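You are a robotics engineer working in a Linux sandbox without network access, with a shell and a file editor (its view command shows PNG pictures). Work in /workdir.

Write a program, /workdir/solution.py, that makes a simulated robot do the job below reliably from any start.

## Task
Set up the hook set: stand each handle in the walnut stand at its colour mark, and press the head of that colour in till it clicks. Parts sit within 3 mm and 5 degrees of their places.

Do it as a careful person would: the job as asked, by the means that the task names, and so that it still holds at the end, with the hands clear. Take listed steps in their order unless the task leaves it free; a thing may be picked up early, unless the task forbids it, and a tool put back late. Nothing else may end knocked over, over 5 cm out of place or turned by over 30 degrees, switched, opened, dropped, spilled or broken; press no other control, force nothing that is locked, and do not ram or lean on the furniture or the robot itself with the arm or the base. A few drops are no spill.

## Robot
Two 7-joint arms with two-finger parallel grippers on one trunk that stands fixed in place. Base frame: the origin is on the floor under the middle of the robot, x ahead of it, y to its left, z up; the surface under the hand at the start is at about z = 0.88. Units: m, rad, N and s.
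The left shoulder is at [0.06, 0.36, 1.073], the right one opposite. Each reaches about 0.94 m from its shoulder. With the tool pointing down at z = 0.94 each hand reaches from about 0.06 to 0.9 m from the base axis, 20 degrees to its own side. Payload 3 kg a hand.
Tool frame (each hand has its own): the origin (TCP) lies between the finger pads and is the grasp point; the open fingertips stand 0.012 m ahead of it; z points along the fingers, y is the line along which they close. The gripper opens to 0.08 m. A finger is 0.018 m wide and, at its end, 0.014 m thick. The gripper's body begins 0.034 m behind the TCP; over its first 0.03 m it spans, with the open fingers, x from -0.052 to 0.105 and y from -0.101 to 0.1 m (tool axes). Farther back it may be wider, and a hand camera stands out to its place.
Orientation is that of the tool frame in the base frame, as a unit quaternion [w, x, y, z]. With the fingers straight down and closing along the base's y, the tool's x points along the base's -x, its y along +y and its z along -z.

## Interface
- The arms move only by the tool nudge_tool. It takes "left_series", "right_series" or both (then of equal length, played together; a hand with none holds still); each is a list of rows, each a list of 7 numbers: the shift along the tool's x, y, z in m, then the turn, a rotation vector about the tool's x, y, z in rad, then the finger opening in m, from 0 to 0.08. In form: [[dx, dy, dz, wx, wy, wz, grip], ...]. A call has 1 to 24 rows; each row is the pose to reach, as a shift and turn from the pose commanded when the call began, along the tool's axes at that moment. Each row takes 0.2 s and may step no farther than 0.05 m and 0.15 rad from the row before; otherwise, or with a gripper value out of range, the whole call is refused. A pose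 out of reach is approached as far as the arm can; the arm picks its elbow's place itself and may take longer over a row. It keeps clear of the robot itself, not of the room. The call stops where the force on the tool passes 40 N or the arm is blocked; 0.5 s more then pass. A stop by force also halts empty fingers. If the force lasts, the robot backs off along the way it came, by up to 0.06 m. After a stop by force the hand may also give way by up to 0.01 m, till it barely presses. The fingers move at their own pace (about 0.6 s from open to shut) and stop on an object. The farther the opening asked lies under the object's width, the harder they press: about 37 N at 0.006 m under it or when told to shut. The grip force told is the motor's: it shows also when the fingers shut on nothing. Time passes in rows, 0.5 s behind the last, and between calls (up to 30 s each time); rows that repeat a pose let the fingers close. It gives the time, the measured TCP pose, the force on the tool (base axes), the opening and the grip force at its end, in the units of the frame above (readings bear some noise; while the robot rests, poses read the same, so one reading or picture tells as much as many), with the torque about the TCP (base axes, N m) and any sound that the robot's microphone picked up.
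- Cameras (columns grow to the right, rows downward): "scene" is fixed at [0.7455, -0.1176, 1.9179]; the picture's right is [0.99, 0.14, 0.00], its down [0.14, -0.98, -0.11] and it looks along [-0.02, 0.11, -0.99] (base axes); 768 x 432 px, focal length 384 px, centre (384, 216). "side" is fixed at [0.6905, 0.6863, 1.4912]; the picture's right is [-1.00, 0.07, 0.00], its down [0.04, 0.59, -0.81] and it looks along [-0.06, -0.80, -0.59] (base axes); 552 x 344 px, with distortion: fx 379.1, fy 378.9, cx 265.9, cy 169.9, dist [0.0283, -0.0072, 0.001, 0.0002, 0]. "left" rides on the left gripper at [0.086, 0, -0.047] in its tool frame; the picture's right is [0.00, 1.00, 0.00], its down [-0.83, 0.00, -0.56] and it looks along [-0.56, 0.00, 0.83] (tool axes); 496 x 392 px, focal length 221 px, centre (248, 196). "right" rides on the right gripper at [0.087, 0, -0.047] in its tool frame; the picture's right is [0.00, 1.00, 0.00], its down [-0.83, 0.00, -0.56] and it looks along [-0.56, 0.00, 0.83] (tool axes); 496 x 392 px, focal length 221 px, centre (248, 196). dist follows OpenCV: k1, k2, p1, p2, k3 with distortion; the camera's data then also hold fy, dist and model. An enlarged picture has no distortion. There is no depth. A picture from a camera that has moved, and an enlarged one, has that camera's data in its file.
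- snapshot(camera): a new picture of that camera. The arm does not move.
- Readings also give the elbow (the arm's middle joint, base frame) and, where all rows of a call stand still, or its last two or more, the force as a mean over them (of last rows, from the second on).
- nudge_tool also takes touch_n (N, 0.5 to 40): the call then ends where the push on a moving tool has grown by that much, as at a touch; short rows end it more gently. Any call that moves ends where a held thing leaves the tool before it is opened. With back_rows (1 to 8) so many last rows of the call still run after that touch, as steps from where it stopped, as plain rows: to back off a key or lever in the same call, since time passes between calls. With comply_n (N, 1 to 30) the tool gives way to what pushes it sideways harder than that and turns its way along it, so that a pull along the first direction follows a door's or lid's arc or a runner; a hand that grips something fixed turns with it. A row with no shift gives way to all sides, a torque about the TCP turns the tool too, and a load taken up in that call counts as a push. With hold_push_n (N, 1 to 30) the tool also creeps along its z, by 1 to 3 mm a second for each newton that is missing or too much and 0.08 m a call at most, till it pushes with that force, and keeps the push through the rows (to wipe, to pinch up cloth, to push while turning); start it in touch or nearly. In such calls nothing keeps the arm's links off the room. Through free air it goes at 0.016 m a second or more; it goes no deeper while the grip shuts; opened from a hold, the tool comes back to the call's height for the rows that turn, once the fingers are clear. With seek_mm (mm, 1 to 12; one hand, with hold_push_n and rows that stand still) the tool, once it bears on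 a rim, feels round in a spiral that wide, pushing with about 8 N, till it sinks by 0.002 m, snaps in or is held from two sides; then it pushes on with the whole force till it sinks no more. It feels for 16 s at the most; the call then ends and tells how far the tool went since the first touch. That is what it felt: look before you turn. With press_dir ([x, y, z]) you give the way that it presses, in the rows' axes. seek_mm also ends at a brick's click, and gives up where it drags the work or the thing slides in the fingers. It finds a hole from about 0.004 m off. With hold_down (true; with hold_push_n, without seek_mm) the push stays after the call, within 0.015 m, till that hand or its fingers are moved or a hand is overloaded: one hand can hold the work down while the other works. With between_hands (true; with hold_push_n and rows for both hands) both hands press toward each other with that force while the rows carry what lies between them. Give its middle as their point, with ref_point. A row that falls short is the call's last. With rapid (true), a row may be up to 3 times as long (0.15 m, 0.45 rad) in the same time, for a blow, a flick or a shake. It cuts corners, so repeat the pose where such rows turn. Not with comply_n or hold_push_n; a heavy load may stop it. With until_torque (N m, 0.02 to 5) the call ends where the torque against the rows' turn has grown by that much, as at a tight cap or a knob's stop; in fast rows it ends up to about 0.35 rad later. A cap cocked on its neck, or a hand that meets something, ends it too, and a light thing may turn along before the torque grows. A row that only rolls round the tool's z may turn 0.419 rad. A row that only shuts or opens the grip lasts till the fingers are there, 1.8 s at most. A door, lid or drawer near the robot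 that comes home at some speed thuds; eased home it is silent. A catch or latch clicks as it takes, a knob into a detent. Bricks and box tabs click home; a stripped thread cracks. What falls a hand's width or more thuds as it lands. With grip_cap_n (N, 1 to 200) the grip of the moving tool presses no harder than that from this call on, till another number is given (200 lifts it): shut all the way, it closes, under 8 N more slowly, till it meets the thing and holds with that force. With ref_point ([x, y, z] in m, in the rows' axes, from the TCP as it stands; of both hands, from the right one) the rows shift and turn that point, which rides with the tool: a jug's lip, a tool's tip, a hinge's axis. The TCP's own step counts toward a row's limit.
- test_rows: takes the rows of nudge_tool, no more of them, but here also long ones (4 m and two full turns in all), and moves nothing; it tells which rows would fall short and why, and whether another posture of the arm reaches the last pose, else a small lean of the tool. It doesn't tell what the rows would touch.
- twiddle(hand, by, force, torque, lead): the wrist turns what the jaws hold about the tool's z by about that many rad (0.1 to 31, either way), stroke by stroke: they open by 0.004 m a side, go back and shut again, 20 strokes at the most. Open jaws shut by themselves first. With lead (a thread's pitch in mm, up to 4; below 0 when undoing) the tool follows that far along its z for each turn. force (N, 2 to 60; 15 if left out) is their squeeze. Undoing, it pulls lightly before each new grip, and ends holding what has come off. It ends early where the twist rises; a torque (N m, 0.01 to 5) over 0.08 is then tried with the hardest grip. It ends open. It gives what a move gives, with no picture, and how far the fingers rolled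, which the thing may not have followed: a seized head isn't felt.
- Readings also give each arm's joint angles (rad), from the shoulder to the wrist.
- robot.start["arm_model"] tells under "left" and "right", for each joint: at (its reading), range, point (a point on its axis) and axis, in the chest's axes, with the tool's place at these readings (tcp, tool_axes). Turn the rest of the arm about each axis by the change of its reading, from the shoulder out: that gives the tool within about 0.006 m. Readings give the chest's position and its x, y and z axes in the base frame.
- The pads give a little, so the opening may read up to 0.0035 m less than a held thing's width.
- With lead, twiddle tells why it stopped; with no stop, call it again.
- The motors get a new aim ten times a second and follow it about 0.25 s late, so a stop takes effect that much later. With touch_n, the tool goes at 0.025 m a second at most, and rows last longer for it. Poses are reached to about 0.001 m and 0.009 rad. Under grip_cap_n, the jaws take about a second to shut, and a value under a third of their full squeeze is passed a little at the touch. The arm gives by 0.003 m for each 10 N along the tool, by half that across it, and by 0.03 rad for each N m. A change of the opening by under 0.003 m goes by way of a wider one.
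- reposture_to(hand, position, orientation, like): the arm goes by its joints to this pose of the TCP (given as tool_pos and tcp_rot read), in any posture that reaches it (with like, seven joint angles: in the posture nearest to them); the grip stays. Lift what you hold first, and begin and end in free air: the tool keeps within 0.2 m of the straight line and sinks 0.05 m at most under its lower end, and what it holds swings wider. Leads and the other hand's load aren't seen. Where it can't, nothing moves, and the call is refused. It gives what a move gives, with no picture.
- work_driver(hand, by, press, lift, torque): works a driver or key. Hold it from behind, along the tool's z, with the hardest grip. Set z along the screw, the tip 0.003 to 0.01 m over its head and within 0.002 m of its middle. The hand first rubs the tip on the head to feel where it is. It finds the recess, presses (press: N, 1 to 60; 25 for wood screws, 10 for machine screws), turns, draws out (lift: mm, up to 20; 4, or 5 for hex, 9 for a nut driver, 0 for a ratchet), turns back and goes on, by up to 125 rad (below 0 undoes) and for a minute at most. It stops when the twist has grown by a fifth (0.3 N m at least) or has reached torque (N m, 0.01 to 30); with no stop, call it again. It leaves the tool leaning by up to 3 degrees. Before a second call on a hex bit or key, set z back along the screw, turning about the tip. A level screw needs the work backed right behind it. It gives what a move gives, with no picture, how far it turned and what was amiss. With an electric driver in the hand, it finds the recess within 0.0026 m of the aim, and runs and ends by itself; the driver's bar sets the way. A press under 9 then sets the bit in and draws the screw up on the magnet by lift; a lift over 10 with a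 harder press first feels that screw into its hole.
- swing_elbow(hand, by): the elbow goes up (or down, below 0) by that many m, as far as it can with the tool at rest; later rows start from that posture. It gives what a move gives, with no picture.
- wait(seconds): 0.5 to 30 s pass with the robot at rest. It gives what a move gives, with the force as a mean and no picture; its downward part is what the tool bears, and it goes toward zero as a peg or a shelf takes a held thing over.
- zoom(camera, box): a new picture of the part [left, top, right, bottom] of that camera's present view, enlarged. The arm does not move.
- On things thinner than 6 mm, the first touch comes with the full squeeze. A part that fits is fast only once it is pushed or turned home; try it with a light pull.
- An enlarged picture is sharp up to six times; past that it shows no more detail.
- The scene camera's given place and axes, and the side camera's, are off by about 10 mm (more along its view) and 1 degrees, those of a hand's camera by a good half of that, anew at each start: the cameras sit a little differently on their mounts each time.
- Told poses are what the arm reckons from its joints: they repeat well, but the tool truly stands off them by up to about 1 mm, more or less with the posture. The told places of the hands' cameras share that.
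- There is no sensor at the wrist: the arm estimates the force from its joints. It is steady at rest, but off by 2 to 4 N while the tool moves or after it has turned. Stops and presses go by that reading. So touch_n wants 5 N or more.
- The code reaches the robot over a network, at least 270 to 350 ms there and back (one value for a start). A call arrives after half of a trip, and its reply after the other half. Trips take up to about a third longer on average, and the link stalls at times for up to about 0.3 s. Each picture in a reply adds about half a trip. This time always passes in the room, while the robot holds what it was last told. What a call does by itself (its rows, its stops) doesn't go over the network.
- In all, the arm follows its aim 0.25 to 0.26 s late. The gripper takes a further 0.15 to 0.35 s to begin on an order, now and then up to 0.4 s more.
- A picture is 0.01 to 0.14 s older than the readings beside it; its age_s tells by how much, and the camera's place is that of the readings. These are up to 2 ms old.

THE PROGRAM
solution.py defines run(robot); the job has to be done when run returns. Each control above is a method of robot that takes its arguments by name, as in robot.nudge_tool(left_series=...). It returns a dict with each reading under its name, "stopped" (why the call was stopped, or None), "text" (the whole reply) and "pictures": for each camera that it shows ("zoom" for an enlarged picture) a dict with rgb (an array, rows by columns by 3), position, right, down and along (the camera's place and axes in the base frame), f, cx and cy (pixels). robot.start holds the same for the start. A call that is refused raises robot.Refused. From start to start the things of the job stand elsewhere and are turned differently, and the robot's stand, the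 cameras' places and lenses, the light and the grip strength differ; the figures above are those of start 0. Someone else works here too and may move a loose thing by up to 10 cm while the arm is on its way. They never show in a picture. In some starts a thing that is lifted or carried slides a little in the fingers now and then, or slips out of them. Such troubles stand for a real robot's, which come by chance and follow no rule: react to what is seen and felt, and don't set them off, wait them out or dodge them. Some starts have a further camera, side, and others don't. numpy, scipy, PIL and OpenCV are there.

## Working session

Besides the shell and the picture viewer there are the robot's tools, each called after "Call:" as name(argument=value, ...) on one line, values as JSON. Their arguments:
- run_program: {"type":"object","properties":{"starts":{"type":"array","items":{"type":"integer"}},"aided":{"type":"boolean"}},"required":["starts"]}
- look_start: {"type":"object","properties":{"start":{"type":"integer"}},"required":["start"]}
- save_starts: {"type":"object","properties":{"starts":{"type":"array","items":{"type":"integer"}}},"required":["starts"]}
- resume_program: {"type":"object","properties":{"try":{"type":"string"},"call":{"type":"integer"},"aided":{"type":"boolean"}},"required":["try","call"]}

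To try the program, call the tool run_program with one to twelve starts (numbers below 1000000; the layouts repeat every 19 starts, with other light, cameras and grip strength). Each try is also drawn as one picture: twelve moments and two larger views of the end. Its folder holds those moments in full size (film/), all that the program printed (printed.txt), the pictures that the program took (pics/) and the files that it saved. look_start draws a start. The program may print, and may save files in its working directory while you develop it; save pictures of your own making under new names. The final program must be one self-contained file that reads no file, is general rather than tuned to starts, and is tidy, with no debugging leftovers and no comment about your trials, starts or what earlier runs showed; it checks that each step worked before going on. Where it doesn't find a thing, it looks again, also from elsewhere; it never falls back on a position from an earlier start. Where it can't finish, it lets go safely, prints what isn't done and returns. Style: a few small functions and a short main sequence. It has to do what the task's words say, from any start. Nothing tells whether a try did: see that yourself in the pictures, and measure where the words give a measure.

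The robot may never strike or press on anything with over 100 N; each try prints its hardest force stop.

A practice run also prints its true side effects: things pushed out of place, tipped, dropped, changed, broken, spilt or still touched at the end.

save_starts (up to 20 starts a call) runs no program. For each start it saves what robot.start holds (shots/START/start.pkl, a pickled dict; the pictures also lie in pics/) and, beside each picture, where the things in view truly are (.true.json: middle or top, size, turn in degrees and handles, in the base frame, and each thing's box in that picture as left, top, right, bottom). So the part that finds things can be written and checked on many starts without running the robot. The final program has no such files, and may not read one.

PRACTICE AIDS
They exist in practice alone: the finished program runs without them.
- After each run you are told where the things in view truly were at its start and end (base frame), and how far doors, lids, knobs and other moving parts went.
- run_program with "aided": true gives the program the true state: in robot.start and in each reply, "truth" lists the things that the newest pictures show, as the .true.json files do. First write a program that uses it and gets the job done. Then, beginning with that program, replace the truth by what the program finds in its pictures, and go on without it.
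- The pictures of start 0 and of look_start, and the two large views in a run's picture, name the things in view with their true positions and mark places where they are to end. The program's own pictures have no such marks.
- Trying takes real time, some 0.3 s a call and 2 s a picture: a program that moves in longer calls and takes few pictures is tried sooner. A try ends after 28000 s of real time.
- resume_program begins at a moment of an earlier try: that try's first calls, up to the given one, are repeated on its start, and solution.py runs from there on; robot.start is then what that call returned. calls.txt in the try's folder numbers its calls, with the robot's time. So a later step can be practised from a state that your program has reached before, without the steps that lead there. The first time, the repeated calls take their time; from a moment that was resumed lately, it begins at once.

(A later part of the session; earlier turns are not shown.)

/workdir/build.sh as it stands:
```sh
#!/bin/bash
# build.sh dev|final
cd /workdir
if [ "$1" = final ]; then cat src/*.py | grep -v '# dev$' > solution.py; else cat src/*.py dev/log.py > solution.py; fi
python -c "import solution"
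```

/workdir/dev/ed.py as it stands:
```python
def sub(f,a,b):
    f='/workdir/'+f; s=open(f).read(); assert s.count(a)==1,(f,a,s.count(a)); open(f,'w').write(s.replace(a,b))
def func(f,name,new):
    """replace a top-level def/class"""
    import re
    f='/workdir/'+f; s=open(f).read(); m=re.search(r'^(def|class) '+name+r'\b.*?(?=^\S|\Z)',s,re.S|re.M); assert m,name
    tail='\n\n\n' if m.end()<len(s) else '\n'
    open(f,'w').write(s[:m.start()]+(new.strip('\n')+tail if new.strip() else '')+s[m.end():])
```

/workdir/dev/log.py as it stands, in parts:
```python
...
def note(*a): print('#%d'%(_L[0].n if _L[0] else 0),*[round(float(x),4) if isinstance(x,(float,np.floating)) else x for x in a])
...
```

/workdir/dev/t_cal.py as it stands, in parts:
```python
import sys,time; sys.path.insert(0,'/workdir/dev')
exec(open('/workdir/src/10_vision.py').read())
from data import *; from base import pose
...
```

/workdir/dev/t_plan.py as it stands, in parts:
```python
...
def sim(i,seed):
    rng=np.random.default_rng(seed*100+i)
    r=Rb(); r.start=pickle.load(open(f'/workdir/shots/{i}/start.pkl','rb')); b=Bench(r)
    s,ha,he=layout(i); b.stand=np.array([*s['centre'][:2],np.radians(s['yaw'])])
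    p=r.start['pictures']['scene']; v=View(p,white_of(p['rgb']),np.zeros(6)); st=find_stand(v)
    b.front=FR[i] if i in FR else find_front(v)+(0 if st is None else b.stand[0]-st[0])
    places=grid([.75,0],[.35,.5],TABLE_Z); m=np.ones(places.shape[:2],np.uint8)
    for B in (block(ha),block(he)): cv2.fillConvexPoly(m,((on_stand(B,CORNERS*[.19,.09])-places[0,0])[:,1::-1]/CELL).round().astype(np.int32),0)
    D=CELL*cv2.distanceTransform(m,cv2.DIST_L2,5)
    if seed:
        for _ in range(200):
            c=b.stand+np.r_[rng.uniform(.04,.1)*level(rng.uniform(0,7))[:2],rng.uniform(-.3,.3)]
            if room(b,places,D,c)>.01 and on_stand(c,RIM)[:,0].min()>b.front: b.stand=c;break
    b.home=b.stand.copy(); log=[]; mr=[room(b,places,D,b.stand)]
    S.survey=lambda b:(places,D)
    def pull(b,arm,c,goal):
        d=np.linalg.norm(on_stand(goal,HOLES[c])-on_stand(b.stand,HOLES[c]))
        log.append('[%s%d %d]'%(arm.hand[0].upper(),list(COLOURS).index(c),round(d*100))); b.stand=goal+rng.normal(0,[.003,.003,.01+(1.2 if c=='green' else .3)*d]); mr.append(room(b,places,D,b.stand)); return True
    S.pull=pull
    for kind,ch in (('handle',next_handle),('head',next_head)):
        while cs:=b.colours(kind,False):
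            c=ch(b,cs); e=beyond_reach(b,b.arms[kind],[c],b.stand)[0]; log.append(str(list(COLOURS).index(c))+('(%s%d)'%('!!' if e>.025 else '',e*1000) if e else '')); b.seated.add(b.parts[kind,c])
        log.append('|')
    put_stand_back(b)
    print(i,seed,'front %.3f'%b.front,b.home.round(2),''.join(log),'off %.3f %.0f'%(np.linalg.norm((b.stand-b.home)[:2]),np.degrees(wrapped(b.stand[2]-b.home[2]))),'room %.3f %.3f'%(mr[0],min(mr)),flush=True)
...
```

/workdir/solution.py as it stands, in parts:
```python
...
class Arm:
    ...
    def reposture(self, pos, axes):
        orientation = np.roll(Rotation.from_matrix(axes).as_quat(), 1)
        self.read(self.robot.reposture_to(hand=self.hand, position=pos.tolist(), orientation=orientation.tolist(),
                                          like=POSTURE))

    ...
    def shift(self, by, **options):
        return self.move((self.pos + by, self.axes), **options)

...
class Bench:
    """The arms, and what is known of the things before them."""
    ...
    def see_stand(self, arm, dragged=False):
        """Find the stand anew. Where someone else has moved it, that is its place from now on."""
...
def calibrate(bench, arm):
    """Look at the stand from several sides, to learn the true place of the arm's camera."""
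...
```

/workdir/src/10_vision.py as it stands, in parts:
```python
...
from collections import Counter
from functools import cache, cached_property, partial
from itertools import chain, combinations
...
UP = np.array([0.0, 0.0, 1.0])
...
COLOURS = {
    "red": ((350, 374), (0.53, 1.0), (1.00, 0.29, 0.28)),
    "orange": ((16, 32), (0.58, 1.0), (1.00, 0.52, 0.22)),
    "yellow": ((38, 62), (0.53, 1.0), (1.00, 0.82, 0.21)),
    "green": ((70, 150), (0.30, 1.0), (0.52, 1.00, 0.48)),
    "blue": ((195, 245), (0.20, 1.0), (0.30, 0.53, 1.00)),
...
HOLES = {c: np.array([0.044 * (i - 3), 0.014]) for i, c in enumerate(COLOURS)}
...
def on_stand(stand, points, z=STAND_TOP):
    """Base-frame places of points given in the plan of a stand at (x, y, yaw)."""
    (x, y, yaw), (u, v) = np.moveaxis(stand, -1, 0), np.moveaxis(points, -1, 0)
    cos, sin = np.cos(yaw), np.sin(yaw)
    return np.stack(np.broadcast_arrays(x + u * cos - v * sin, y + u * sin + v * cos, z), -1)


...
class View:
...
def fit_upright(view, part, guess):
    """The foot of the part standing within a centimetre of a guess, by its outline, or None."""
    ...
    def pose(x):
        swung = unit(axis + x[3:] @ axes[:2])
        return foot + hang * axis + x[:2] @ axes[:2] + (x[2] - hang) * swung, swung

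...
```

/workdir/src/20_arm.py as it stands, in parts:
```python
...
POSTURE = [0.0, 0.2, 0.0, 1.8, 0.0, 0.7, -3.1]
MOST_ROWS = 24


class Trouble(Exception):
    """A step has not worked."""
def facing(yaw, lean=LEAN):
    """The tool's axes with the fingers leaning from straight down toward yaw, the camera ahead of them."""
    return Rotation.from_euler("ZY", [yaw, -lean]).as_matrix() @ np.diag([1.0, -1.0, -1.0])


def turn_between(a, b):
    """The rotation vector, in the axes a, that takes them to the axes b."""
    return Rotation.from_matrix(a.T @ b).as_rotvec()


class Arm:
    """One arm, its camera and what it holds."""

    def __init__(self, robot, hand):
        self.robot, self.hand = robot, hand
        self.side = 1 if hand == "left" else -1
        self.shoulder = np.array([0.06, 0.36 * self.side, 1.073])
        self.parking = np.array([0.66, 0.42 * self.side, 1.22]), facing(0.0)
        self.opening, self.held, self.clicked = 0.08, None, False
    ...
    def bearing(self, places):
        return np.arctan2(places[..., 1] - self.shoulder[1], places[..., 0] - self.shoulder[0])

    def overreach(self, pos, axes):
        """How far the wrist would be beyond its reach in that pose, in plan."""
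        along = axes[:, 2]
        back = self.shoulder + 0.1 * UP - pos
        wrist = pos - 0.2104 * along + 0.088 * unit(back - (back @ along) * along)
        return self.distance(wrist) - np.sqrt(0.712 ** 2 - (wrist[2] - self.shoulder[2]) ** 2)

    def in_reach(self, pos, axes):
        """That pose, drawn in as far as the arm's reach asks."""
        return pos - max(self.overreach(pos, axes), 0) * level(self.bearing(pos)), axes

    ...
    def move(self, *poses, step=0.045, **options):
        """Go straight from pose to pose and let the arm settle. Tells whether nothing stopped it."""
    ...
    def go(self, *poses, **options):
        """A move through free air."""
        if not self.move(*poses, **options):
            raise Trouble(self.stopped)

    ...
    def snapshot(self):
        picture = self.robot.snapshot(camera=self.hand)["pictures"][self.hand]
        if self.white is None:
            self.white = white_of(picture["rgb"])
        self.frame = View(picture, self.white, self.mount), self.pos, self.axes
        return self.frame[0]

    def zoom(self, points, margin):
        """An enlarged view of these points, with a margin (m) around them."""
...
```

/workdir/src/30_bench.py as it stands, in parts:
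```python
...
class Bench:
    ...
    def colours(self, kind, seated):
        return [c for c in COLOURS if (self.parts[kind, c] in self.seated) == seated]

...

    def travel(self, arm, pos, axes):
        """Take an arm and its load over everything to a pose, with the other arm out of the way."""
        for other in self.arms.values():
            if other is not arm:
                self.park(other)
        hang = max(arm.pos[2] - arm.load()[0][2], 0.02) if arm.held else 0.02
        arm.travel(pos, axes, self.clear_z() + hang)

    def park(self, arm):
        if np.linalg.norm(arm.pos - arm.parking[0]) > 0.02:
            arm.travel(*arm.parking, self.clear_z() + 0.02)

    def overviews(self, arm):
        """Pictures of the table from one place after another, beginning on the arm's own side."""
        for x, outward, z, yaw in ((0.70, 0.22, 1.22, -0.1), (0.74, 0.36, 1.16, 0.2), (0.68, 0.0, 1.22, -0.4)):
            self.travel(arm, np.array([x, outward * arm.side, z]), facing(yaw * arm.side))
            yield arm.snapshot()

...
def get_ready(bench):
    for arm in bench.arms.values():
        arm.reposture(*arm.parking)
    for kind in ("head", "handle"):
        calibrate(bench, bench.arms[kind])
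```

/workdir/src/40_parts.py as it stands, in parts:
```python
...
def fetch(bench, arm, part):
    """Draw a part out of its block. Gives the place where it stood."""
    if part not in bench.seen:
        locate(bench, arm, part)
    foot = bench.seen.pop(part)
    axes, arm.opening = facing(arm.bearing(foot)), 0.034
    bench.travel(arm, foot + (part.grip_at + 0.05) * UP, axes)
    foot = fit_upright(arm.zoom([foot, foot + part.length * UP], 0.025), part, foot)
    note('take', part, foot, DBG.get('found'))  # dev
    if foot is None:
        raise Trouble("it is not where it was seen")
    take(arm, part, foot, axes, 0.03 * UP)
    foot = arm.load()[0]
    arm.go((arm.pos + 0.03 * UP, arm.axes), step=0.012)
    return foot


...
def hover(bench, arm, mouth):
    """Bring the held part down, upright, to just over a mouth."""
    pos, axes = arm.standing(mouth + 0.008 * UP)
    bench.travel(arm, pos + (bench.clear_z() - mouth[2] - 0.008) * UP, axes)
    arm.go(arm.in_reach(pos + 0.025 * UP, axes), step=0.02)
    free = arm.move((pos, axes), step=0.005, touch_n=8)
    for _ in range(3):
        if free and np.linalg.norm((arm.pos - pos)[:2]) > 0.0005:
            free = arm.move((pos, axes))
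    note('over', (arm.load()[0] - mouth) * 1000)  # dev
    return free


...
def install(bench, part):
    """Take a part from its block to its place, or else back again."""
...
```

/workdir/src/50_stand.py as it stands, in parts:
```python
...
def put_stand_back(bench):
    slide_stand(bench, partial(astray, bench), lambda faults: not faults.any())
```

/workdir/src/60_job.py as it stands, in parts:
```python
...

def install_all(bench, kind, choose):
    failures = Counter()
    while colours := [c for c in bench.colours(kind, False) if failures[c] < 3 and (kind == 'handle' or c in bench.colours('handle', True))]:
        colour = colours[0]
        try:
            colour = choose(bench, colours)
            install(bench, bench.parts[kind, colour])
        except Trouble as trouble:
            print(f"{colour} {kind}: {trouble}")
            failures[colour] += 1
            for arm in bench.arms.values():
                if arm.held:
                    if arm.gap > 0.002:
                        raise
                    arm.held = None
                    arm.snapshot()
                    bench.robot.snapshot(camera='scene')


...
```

View /tmp/a.png

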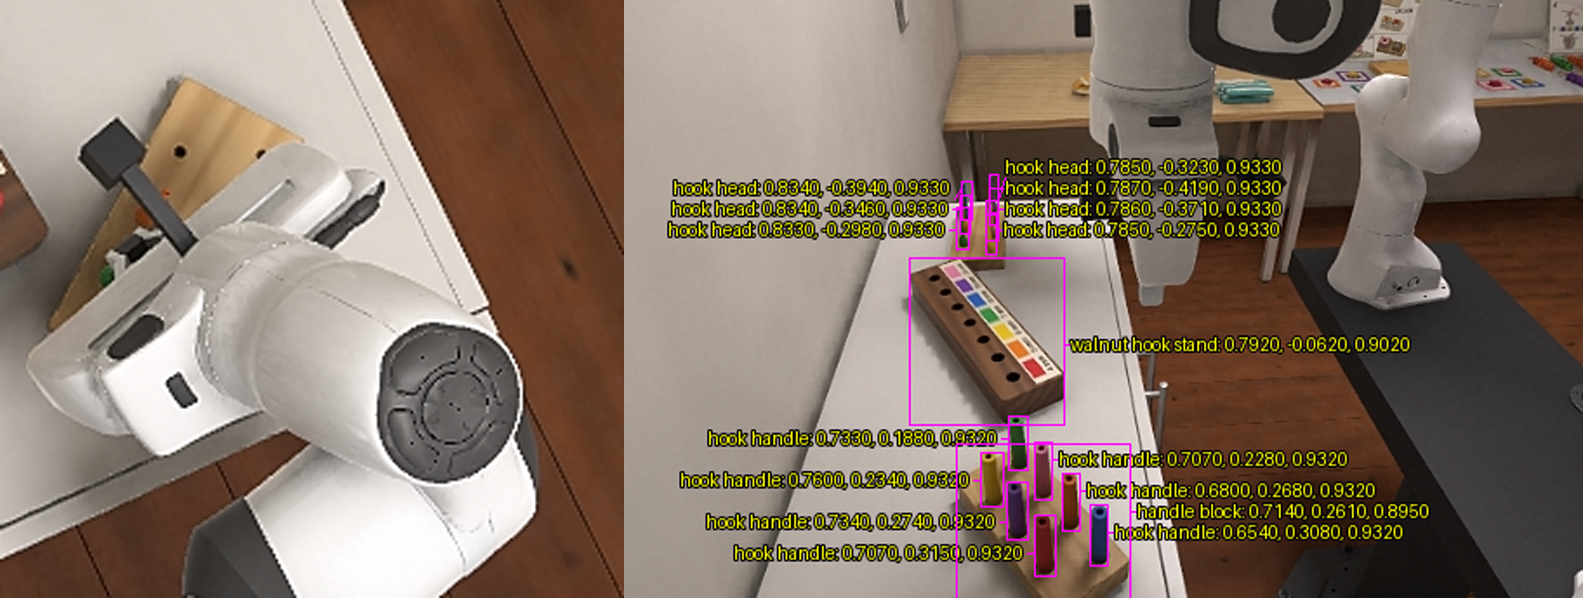

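```bash
cd /workdir && python - <<'E'
import sys; sys.path.insert(0,'dev')
from ed import *
P='src/40_parts.py'
sub('src/20_arm.py','MOST_ROWS = 24\n','''MOST_ROWS = 24
# Opposite corners, in the tool's axes, of the palm with the wrist and of the camera with its stalk.
BODY = np.array([[[-0.052, -0.104, -0.2], [0.032, 0.104, -0.034]], [[0.0, -0.02, -0.11], [0.105, 0.02, -0.034]]])
''')
sub('src/20_arm.py','class Arm:','''def clearance(points, pos, axes):
    """How far the gripper's body keeps from these points in that pose."""
    local = ((points - pos) @ axes)[:, None]
    return np.maximum(BODY[:, 0] - local, local - BODY[:, 1]).max(-1).min(initial=1.0)


class Arm:''')
sub('src/30_bench.py','''    def travel(self, arm, pos, axes):''','''    def free_axes(self, arm, pos):
        """The way to turn the gripper at that place so that it is clear of the parts in the stand."""
        points = np.reshape([on_stand(self.stand, HOLES[part.colour], part.seated_z + height)
                             for part in self.seated for height in np.linspace(0.02, part.length, 5)], (-1, 3))
        choices = [facing(arm.bearing(pos) + turn) for turn in sorted(np.linspace(-1, 1, 11), key=abs)]
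        return max(choices, key=lambda axes: min(clearance(points, pos, axes), 0.02) - 5 * max(arm.overreach(pos, axes), 0))

    def travel(self, arm, pos, axes):''')
sub(P,'axes, arm.opening = facing(arm.bearing(foot)), 0.034','axes, arm.opening = bench.free_axes(arm, foot + part.grip_at * UP), 0.034')
sub(P,'''    arm.go(arm.in_reach(pos + 0.025 * UP, axes), step=0.02)
    free = arm.move((pos, axes), step=0.005, touch_n=8)''','''    free = arm.move(arm.in_reach(pos + 0.025 * UP, axes), (pos, axes), step=0.005, touch_n=8)''')
sub('dev/t_plan.py',"b.seated.add(b.parts[kind,c])","""p=b.parts[kind,c]; pos=np.r_[(ha if kind=='handle' else he)[p.index]['centre'][:2],p.stored_z+p.grip_at]; A=b.arms[kind]; ax=b.free_axes(A,pos)
            cl=clearance(np.reshape([on_stand(b.stand,HOLES[q.colour],q.seated_z+h) for q in b.seated for h in np.linspace(.02,q.length,15)],(-1,3)),pos,ax); tn=np.linalg.norm(turn_between(ax,facing(A.bearing(pos))))
            if tn>.01 or cl<.015: log.append('<%.1f %d>'%(tn,cl*1000))
            b.seated.add(p)""")
E
./build.sh dev; cd dev; (python t_plan.py '[0,1]' > /tmp/p0.txt & python t_plan.py '[2,3]' > /tmp/p1.txt; wait); cat /tmp/p0.txt /tmp/p1.txt | grep '<\|(' | cut -c1-230
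```

```text
0 0 front 0.570 [ 0.79 -0.06 -1.08] 3210[R2 12]6<0.4 21>54|[L2 12]6543210| off 0.002 3 room 0.020 0.020
4 0 front 0.569 [0.82 0.05 0.82] 6543210|[R2 12]6543<0.2 21>[R2 12]210| off 0.004 6 room 0.027 0.020
11 0 front 0.571 [ 0.78  0.05 -2.86] 123456[L2 4]0|[R1 10]012<0.2 15>[L3 7]3456| off 0.022 -12 room 0.041 0.013
14 0 front 0.576 [ 0.76 -0.02 -0.7 ] 43210[L0 9]6<0.8 21>5|[R0 8]6543210| off 0.013 -3 room 0.051 0.013
15 0 front 0.569 [ 0.79 -0.06 -2.98] 3456[R3 5]2[L6 8]1[L1 2]0|01[R2 8]23<0.4 23>456| off 0.020 10 room 0.031 0.013
17 0 front 0.573 [ 0.8   0.04 -2.58] 123456[L2 4]0|[R6 10]012<0.8 23>[R6 11]3456| off 0.022 6 room 0.031 0.014
0 1 front 0.570 [ 0.83 -0.04 -1.02] 3210[R2 12]54[R1 5]6<0.6 25>|65[R4 12]43210| off 0.024 3 room 0.037 0.026
3 1 front 0.569 [ 0.93  0.03 -1.58] 0(!!30)1(!!40)2(!!52)3(!!66)4(!!82)5(!!99)6(!!118)|0(!!153)[L0 12][R4 5][R2 5]123456|[L0 12][R6 7] off 0.008 -2 room 0.013 0.013
9 1 front 0.624 [ 0.88  0.07 -0.77] 210[L2 12]543<0.2 23>[L1 5]6<0.4 24>|[L4 12]6543210|[R6 8][L0 10] off 0.027 -12 room 0.015 0.015
11 1 front 0.571 [ 0.8   0.1  -2.86] 123456[R6 5]0|[L2 11][R5 3]012<0.4 21>3<0.2 27>[L6 6][L4 9][L4 10][R5 3][L5 11][L4 9]456| off 0.023 -17 room 0.016 0.008
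13 1 front 0.583 [0.82 0.12 0.62] 543210[R2 2]6|[L2 6][R4 12][R5 2]6543<0.2 23>2<0.2 23>[L6 7][L0 4][L1 10]10| off 0.032 16 room 0.018 0.016
14 1 front 0.576 [ 0.85 -0.07 -0.95] 210[R2 12]543<0.4 20>[R5 6]6<0.4 27>|654[R2 8][L3 7]3210| off 0.028 -13 room 0.016 0.006
15 1 front 0.569 [ 0.74 -0.08 -3.19] 23456[R2 7]1[L4 6][L2 2]0|[L1 7][R5 5]012<0.2 23>3456| off 0.011 11 room 0.026 0.010
1 2 front 0.619 [ 0.82 -0.09  0.23] 3210[R3 8]54[L5 3]6|[L2 11]65[R0 6][R4 7]432<0.4 20>10| off 0.014 9 room 0.047 0.013
10 2 front 0.575 [ 0.89 -0.11 -1.64] 0(!!37)1(!!52)2(!!68)3(!!86)[R3 6][L1 12]4[R4 8]65|01234[L0 8][R5 7][L0 12]56| off 0.017 8 room 0.038 0.019
11 2 front 0.571 [ 0.78 -0.03 -3.07] 23456[L2 8]01|[L5 11]0<0.6 21>1[R6 10][L2 7]2<0.8 17>3456<0.6 19>| off 0.010 10 room 0.013 0.011
16 2 front 0.595 [ 0.91 -0.06 -1.57] 0(!!34)1(!!48)2(!!65)3(!!83)4(!!103)5(!!125)[R5 2]6(!!132)|[R6 11]0(!!74)1(!!59)2(!!46)3(!!35)4(!!26)5(20)6(15)|[R6 8] off 0.009 0 room 0.024 0.018
18 2 front 0.564 [0.86 0.   2.05] 3456[R4 12]012<0.2 30>|6543210|[L6 12] off 0.027 -10 room 0.011 0.011
0 3 front 0.570 [ 0.82 -0.11 -0.88] 210[L2 8]43[L0 10]6<0.6 29>5|6[R5 10][R2 7]543210| off 0.003 -0 room 0.020 0.020
9 3 front 0.624 [ 0.86  0.12 -0.63] 3210[L1 12]6<0.4 20>54|[L4 11]6543210|[R6 6][R0 8] off 0.035 -22 room 0.023 0.010
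11 3 front 0.571 [ 0.74  0.02 -2.78] 0123456|[L5 11]0<1.0 21>1[R5 10]2<0.2 24>3456| off 0.012 2 room 0.025 0.022
13 3 front 0.583 [0.73 0.07 1.01] 65432<0.2 31>10|[R4 6]65[L4 5]43<0.6 31>210| off 0.012 1 room 0.016 0.007
14 3 front 0.576 [ 0.79 -0.12 -0.55] 3210[R0 12]54[R2 7]6<0.6 23>|6[L1 12][R1 6]543210| off 0.004 2 room 0.023 0.017
16 3 front 0.595 [ 0.93  0.03 -1.6 ] 0(!!40)1(!!50)2(!!61)3(!!74)4(!!90)5(!!107)6(!!125)|0(!!156)[L0 12][L0 8][L0 11]123456|[L0 12][L0 10] off 0.019 -2 room 0.031 0.016
17 3 front 0.573 [ 0.75 -0.03 -2.84] 123456[L2 4]0|[L5 8]0[L6 7]12<0.2 23>3456| off 0.023 11 room 0.024 0.007
```

```bash
cd /workdir && python - <<'E'
import json,glob,numpy as np
np.set_printoptions(precision=1,suppress=True,linewidth=200)
for run in sorted(glob.glob('runs/013*'))[:6]:
    L=[json.loads(l) for l in open(run+'/log.jsonl')]
    print(run[-8:],*[np.array(e[[k for k in e['kw'] if 'series' in k][0][:-6]+'wrist_force']) for e in L if e['kw'].get('touch_n')==18])
E
cat > dev/exp_drag.py <<'E'

def run(robot):
    bench = Bench(robot); arm = bench.arms['handle']
    for a in bench.arms.values(): a.reposture(*a.parking)
    calibrate(bench, arm)
    for pt, d, F in (([-0.15,-0.02],[-0.06,0.03,0],10),([-0.15,0.0],[0.03,0.05,0],15),([-0.15,0.0],[-0.05,-0.03,0],20)):
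        p = on_stand(bench.stand, np.array(pt)); axes = facing(arm.bearing(p)); arm.opening = 0.0
        pos = p + 0.025*UP
        bench.travel(arm, pos, axes)
        arm.shift(-0.03*UP, step=0.003, touch_n=6); note('touch', arm.pos - p, arm.stopped)
        s0 = bench.stand
        arm.shift(np.array(d), step=0.005, hold_push_n=F, press_dir=(-UP @ arm.axes).tolist()); note('drag', arm.pos - p, arm.stopped)
        arm.shift(0.12*UP)
        bench.see_stand(arm, True); note('moved', d, on_stand(bench.stand, np.array(pt)) - p, bench.stand - s0)
E
cat src/*.py dev/exp_drag.py dev/log.py > solution.py
```

```text
3_start1 [ 6.4 -4.4  0.1] [ 3.3 -2.1  3.8] [0.8 5.1 1.6] [ 0.3  5.3 -0.9] [ 1.4 -7.3  0.8] [0.6 7.4 0.9] [-0.6  5.   2.4] [ 1.   4.1 -1.1] [-2.4 -5.7  0.8] [-4.4 -2.2 -0.4] [-0.7 -5.8  0.8] [-0.2 -3.9  0.2] [-5.2  4.6 -2.1] [-3.1  4.2  0.3]
_start11 [ 4.8 -0.3  1.3] [-3.2 -4.7  0.2] [-0.1  4.9  2.9] [5.6 2.5 2.2] [-5.   2.6  0.4] [-3.  -3.9  0.5]
_start12 [7.7 0.6 2.3] [ 0.4 -4.1 -0.7] [-1.9  6.3 -0.7] [-1.8  4.7  0.5] [-2.7 -3.1 -0.3] [-3.5  6.1  1. ] [-1.5  2.8  0.9] [ 3.2 -5.5 -1.2] [ 2.9  5.9 -1.3] [2.2 3.3 1.1] [-6.9 -0.6 -0.6]
_start13 [5.7 2.4 0.7] [ 3.7  0.6 -0.3] [3.6 1.2 1. ] [ 3.1  4.4 -0.4] [-4.5 -4.3  0.9] [-7.6 -0.1  2.5] [-1.7  4.3 -1.4] [ 1.8 -2.  -0.5] [-2.9 -0.5 -0.4]
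_start14 [ 4.4 -6.   0.1] [-3.4  5.1 -0.4]
_start15 [ 4.6 -2.5 -1. ] [-4.5  3.3  2. ] [-4.8  2.7  1.9] [ 4.3 -2.2 -0.5] [1.9 6.4 1.5] [-4.8 -4.4  0.7]
```

Call:
run_program(starts=[10], aided=true)

```text
start 10: the program ran to its end; ended at 67 s after 32 calls; force stops 1, the hardest at 40 N; side effects: none; picture: runs/014_start10/film.png
truly, at the start (base frame, m): walnut hook stand middle [0.879, -0.025, 0.902], turned -91.0 degrees; hook handle middle [0.734, 0.354, 0.932], turned -109.0 degrees; hook handle middle [0.68, 0.346, 0.932], turned -109.0 degrees; hook handle middle [0.702, 0.263, 0.932], turned -109.0 degrees; hook handle middle [0.649, 0.256, 0.932], turned -109.0 degrees; hook handle middle [0.696, 0.392, 0.932], turned -109.0 degrees; hook handle middle [0.718, 0.308, 0.932], turned -109.0 degrees; hook handle middle [0.665, 0.301, 0.932], turned -109.0 degrees; hook head middle [0.705, -0.29, 0.933], turned -101.0 degrees; hook head middle [0.757, -0.276, 0.933], turned -101.0 degrees; hook head middle [0.723, -0.196, 0.933], turned -101.0 degrees; hook head middle [0.766, -0.229, 0.933], turned -101.0 degrees; hook head middle [0.747, -0.323, 0.933], turned -101.0 degrees; hook head middle [0.696, -0.337, 0.933], turned -101.0 degrees; hook head middle [0.714, -0.243, 0.933], turned -101.0 degrees; handle block middle [0.695, 0.316, 0.895], turned -109.0 degrees
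truly, at the end (base frame, m): walnut hook stand middle [0.875, -0.025, 0.902], turned -91.0 degrees; hook handle middle [0.734, 0.354, 0.932], turned -109.0 degrees; hook handle middle [0.68, 0.346, 0.932], turned -109.0 degrees; hook handle middle [0.702, 0.263, 0.932], turned -109.0 degrees; hook handle middle [0.649, 0.256, 0.932], turned -109.0 degrees; hook handle middle [0.696, 0.392, 0.932], turned -109.0 degrees; hook handle middle [0.718, 0.308, 0.932], turned -109.0 degrees; hook handle middle [0.665, 0.301, 0.932], turned -109.0 degrees; hook head middle [0.705, -0.29, 0.933], turned -101.0 degrees; hook head middle [0.757, -0.276, 0.933], turned -101.0 degrees; hook head middle [0.723, -0.196, 0.933], turned -101.0 degrees; hook head middle [0.766, -0.229, 0.933], turned -101.0 degrees; hook head middle [0.747, -0.323, 0.933], turned -101.0 degrees; hook head middle [0.696, -0.337, 0.933], turned -101.0 degrees; hook head middle [0.714, -0.243, 0.933], turned -101.0 degrees; handle block middle [0.695, 0.316, 0.895], turned -109.0 degrees
```

```bash
cd /workdir && grep -v '^ *$' runs/014_start10/printed.txt | cut -c1-250; python - <<'E'
import json
for l in open('runs/014_start10/log.jsonl'):
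    d=json.loads(l)
    if 'hold_push_n' in d['kw']: print(d['left_wrist_force'],d['extra'])
E
```

```text
#4 home [ 0.8853 -0.0337 -1.5904]
#16 mount [-9.6146  8.846  -7.0816 -3.7085 -0.9503 -0.6888] [ 0.8786 -0.0243 -1.5888  0.9243] [0.811  0.628  0.7798 0.6265 0.7649 0.5565]
#17 home [ 0.8786 -0.0245 -1.5886]
#17 front 0.572
#19 touch [-0.0001  0.001   0.0151] stopped in row 6 (left hand): the force on the tool changed by as much as was asked; the commanded pose now lies on the row's line, as far along as the tool got
#20 drag [-0.0601  0.0306 -0.02  ] None
#22 moved [-0.06, 0.03, 0] [-0.0018  0.0002  0.    ] [-0.0019  0.0002 -0.0008]
#24 touch [-0.0003 -0.001   0.0151] stopped in row 7 (left hand): the force on the tool changed by as much as was asked; the commanded pose now lies on the row's line, as far along as the tool got
#25 drag [0.0037 0.0029 0.015 ] stopped in row 3 (left hand): the force on the tool passed its limit at 40 N (the readings are from after the stop); the commanded pose is now the measured one
#27 moved [0.03, 0.05, 0] [0.0004 0.0002 0.    ] [ 0.0001  0.0002 -0.0023]
#29 touch [-0.0001 -0.0001  0.0151] stopped in row 6 (left hand): the force on the tool changed by as much as was asked; the commanded pose now lies on the row's line, as far along as the tool got
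#30 drag [-0.0444 -0.0219  0.015 ] None
#32 moved [-0.05, -0.03, 0] [-0.0029 -0.0003  0.    ] [-0.0013 -0.0004  0.0101]
cpu 1.988454843
[-1.6, -0.3, -0.2] ["left joints allow a turn about the tool's z of: [1.047, -5.934]"]
[-1.9, -0.1, 3.3] ["left joints allow a turn about the tool's z of: [0.698, -5.585]", 'stops so far: 1, the hardest at 40 N', 'stopped in row 3 (left hand): the force on the tool passed its limit at 40 N (the readings are from after the stop); the commanded pose is now the measured one']
[6.0, 10.6, 21.1] ["left joints allow a turn about the tool's z of: [1.047, -5.76]", 'stops so far: 1, the hardest at 40 N']
```

```bash
cd /workdir && python - <<'E'
import sys; sys.path.insert(0,'dev')
from ed import *
J='src/60_job.py'
func(J,'install_all','''
def install_all(bench, kind, wanted, choose):
    """Install the parts of these colours, with a few goes at each."""
    failures = Counter()
    while colours := [c for c in bench.colours(kind, False) if c in wanted and failures[c] < 4]:
        colour = colours[0]
        try:
            colour = choose(bench, colours)
            install(bench, bench.parts[kind, colour])
        except Trouble as trouble:
            print(f"The {colour} {kind}: {trouble}")
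            note('trouble', bench.robot.snapshot(camera='scene') and bench.arms[kind].snapshot() and '')  # dev
            failures[colour] += 1


def inspect(bench):
    """The parts that were not put in their places or are not seen there."""
    arm, unseen = bench.arms["head"], set(bench.seated)
    for _ in bench.overviews(arm):
        bench.see_stand(arm)
        feet = {part: on_stand(bench.stand, HOLES[part.colour], part.seated_z) for part in bench.parts.values()}
        view = arm.zoom([foot + part.length * UP for part, foot in feet.items()], 0.03)
        unseen = {part for part in unseen if fit_upright(view, part, feet[part]) is None}
        note('unseen', *unseen)  # dev
        if not unseen:
            break
    bench.seated -= unseen
''')
func(J,'run','''
def run(robot):
    bench = Bench(robot)
    try:
        get_ready(bench)
        install_all(bench, "handle", COLOURS, next_handle)
        install_all(bench, "head", bench.colours("handle", True), next_head)
        put_stand_back(bench)
        inspect(bench)
    except (Trouble, robot.Refused) as trouble:
        print(f"Stopped: {trouble}")
    for arm in bench.arms.values():
        with suppress(Trouble):
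            bench.park(arm)
    missing = [str(part) for part in bench.parts.values() if part not in bench.seated]
    print("Not in place: " + ", ".join(missing) if missing else "All seven hooks stand at their marks.")
''')
sub(J,'"""The parts that were not put in their places or are not seen there."""','"""Look at the stand, and strike off the parts that are not seen in their places."""')
sub('src/10_vision.py','from functools','from contextlib import suppress\nfrom functools')
E
sed -i 's/not done: \\\[\\\]/All seven/; s/grep . home . \$d\/printed.txt | tail -n +4;/grep " home " $d\/printed.txt | tail -n +4; grep "unseen [a-z]\\|trouble\\|press [78] [0-9][0-9]" $d\/printed.txt;/' dev/sumry.sh; cat dev/sumry.sh; ./build.sh dev
```

```text
#!/bin/bash
# sumry.sh RUNPREFIX
cd /workdir
for d in runs/$1*; do echo "== $d pulls $(grep -c ' pull ' $d/printed.txt)"; grep -v '^ *$' $d/printed.txt | grep -v '^#\|^cpu\|All seven' | cut -c1-200; grep " home " $d/printed.txt | tail -n +4; grep "unseen [a-z]\|trouble\|press [78] [0-9][0-9]" $d/printed.txt;  grep ' pull ' $d/printed.txt | grep -v None | cut -c1-250; done
```

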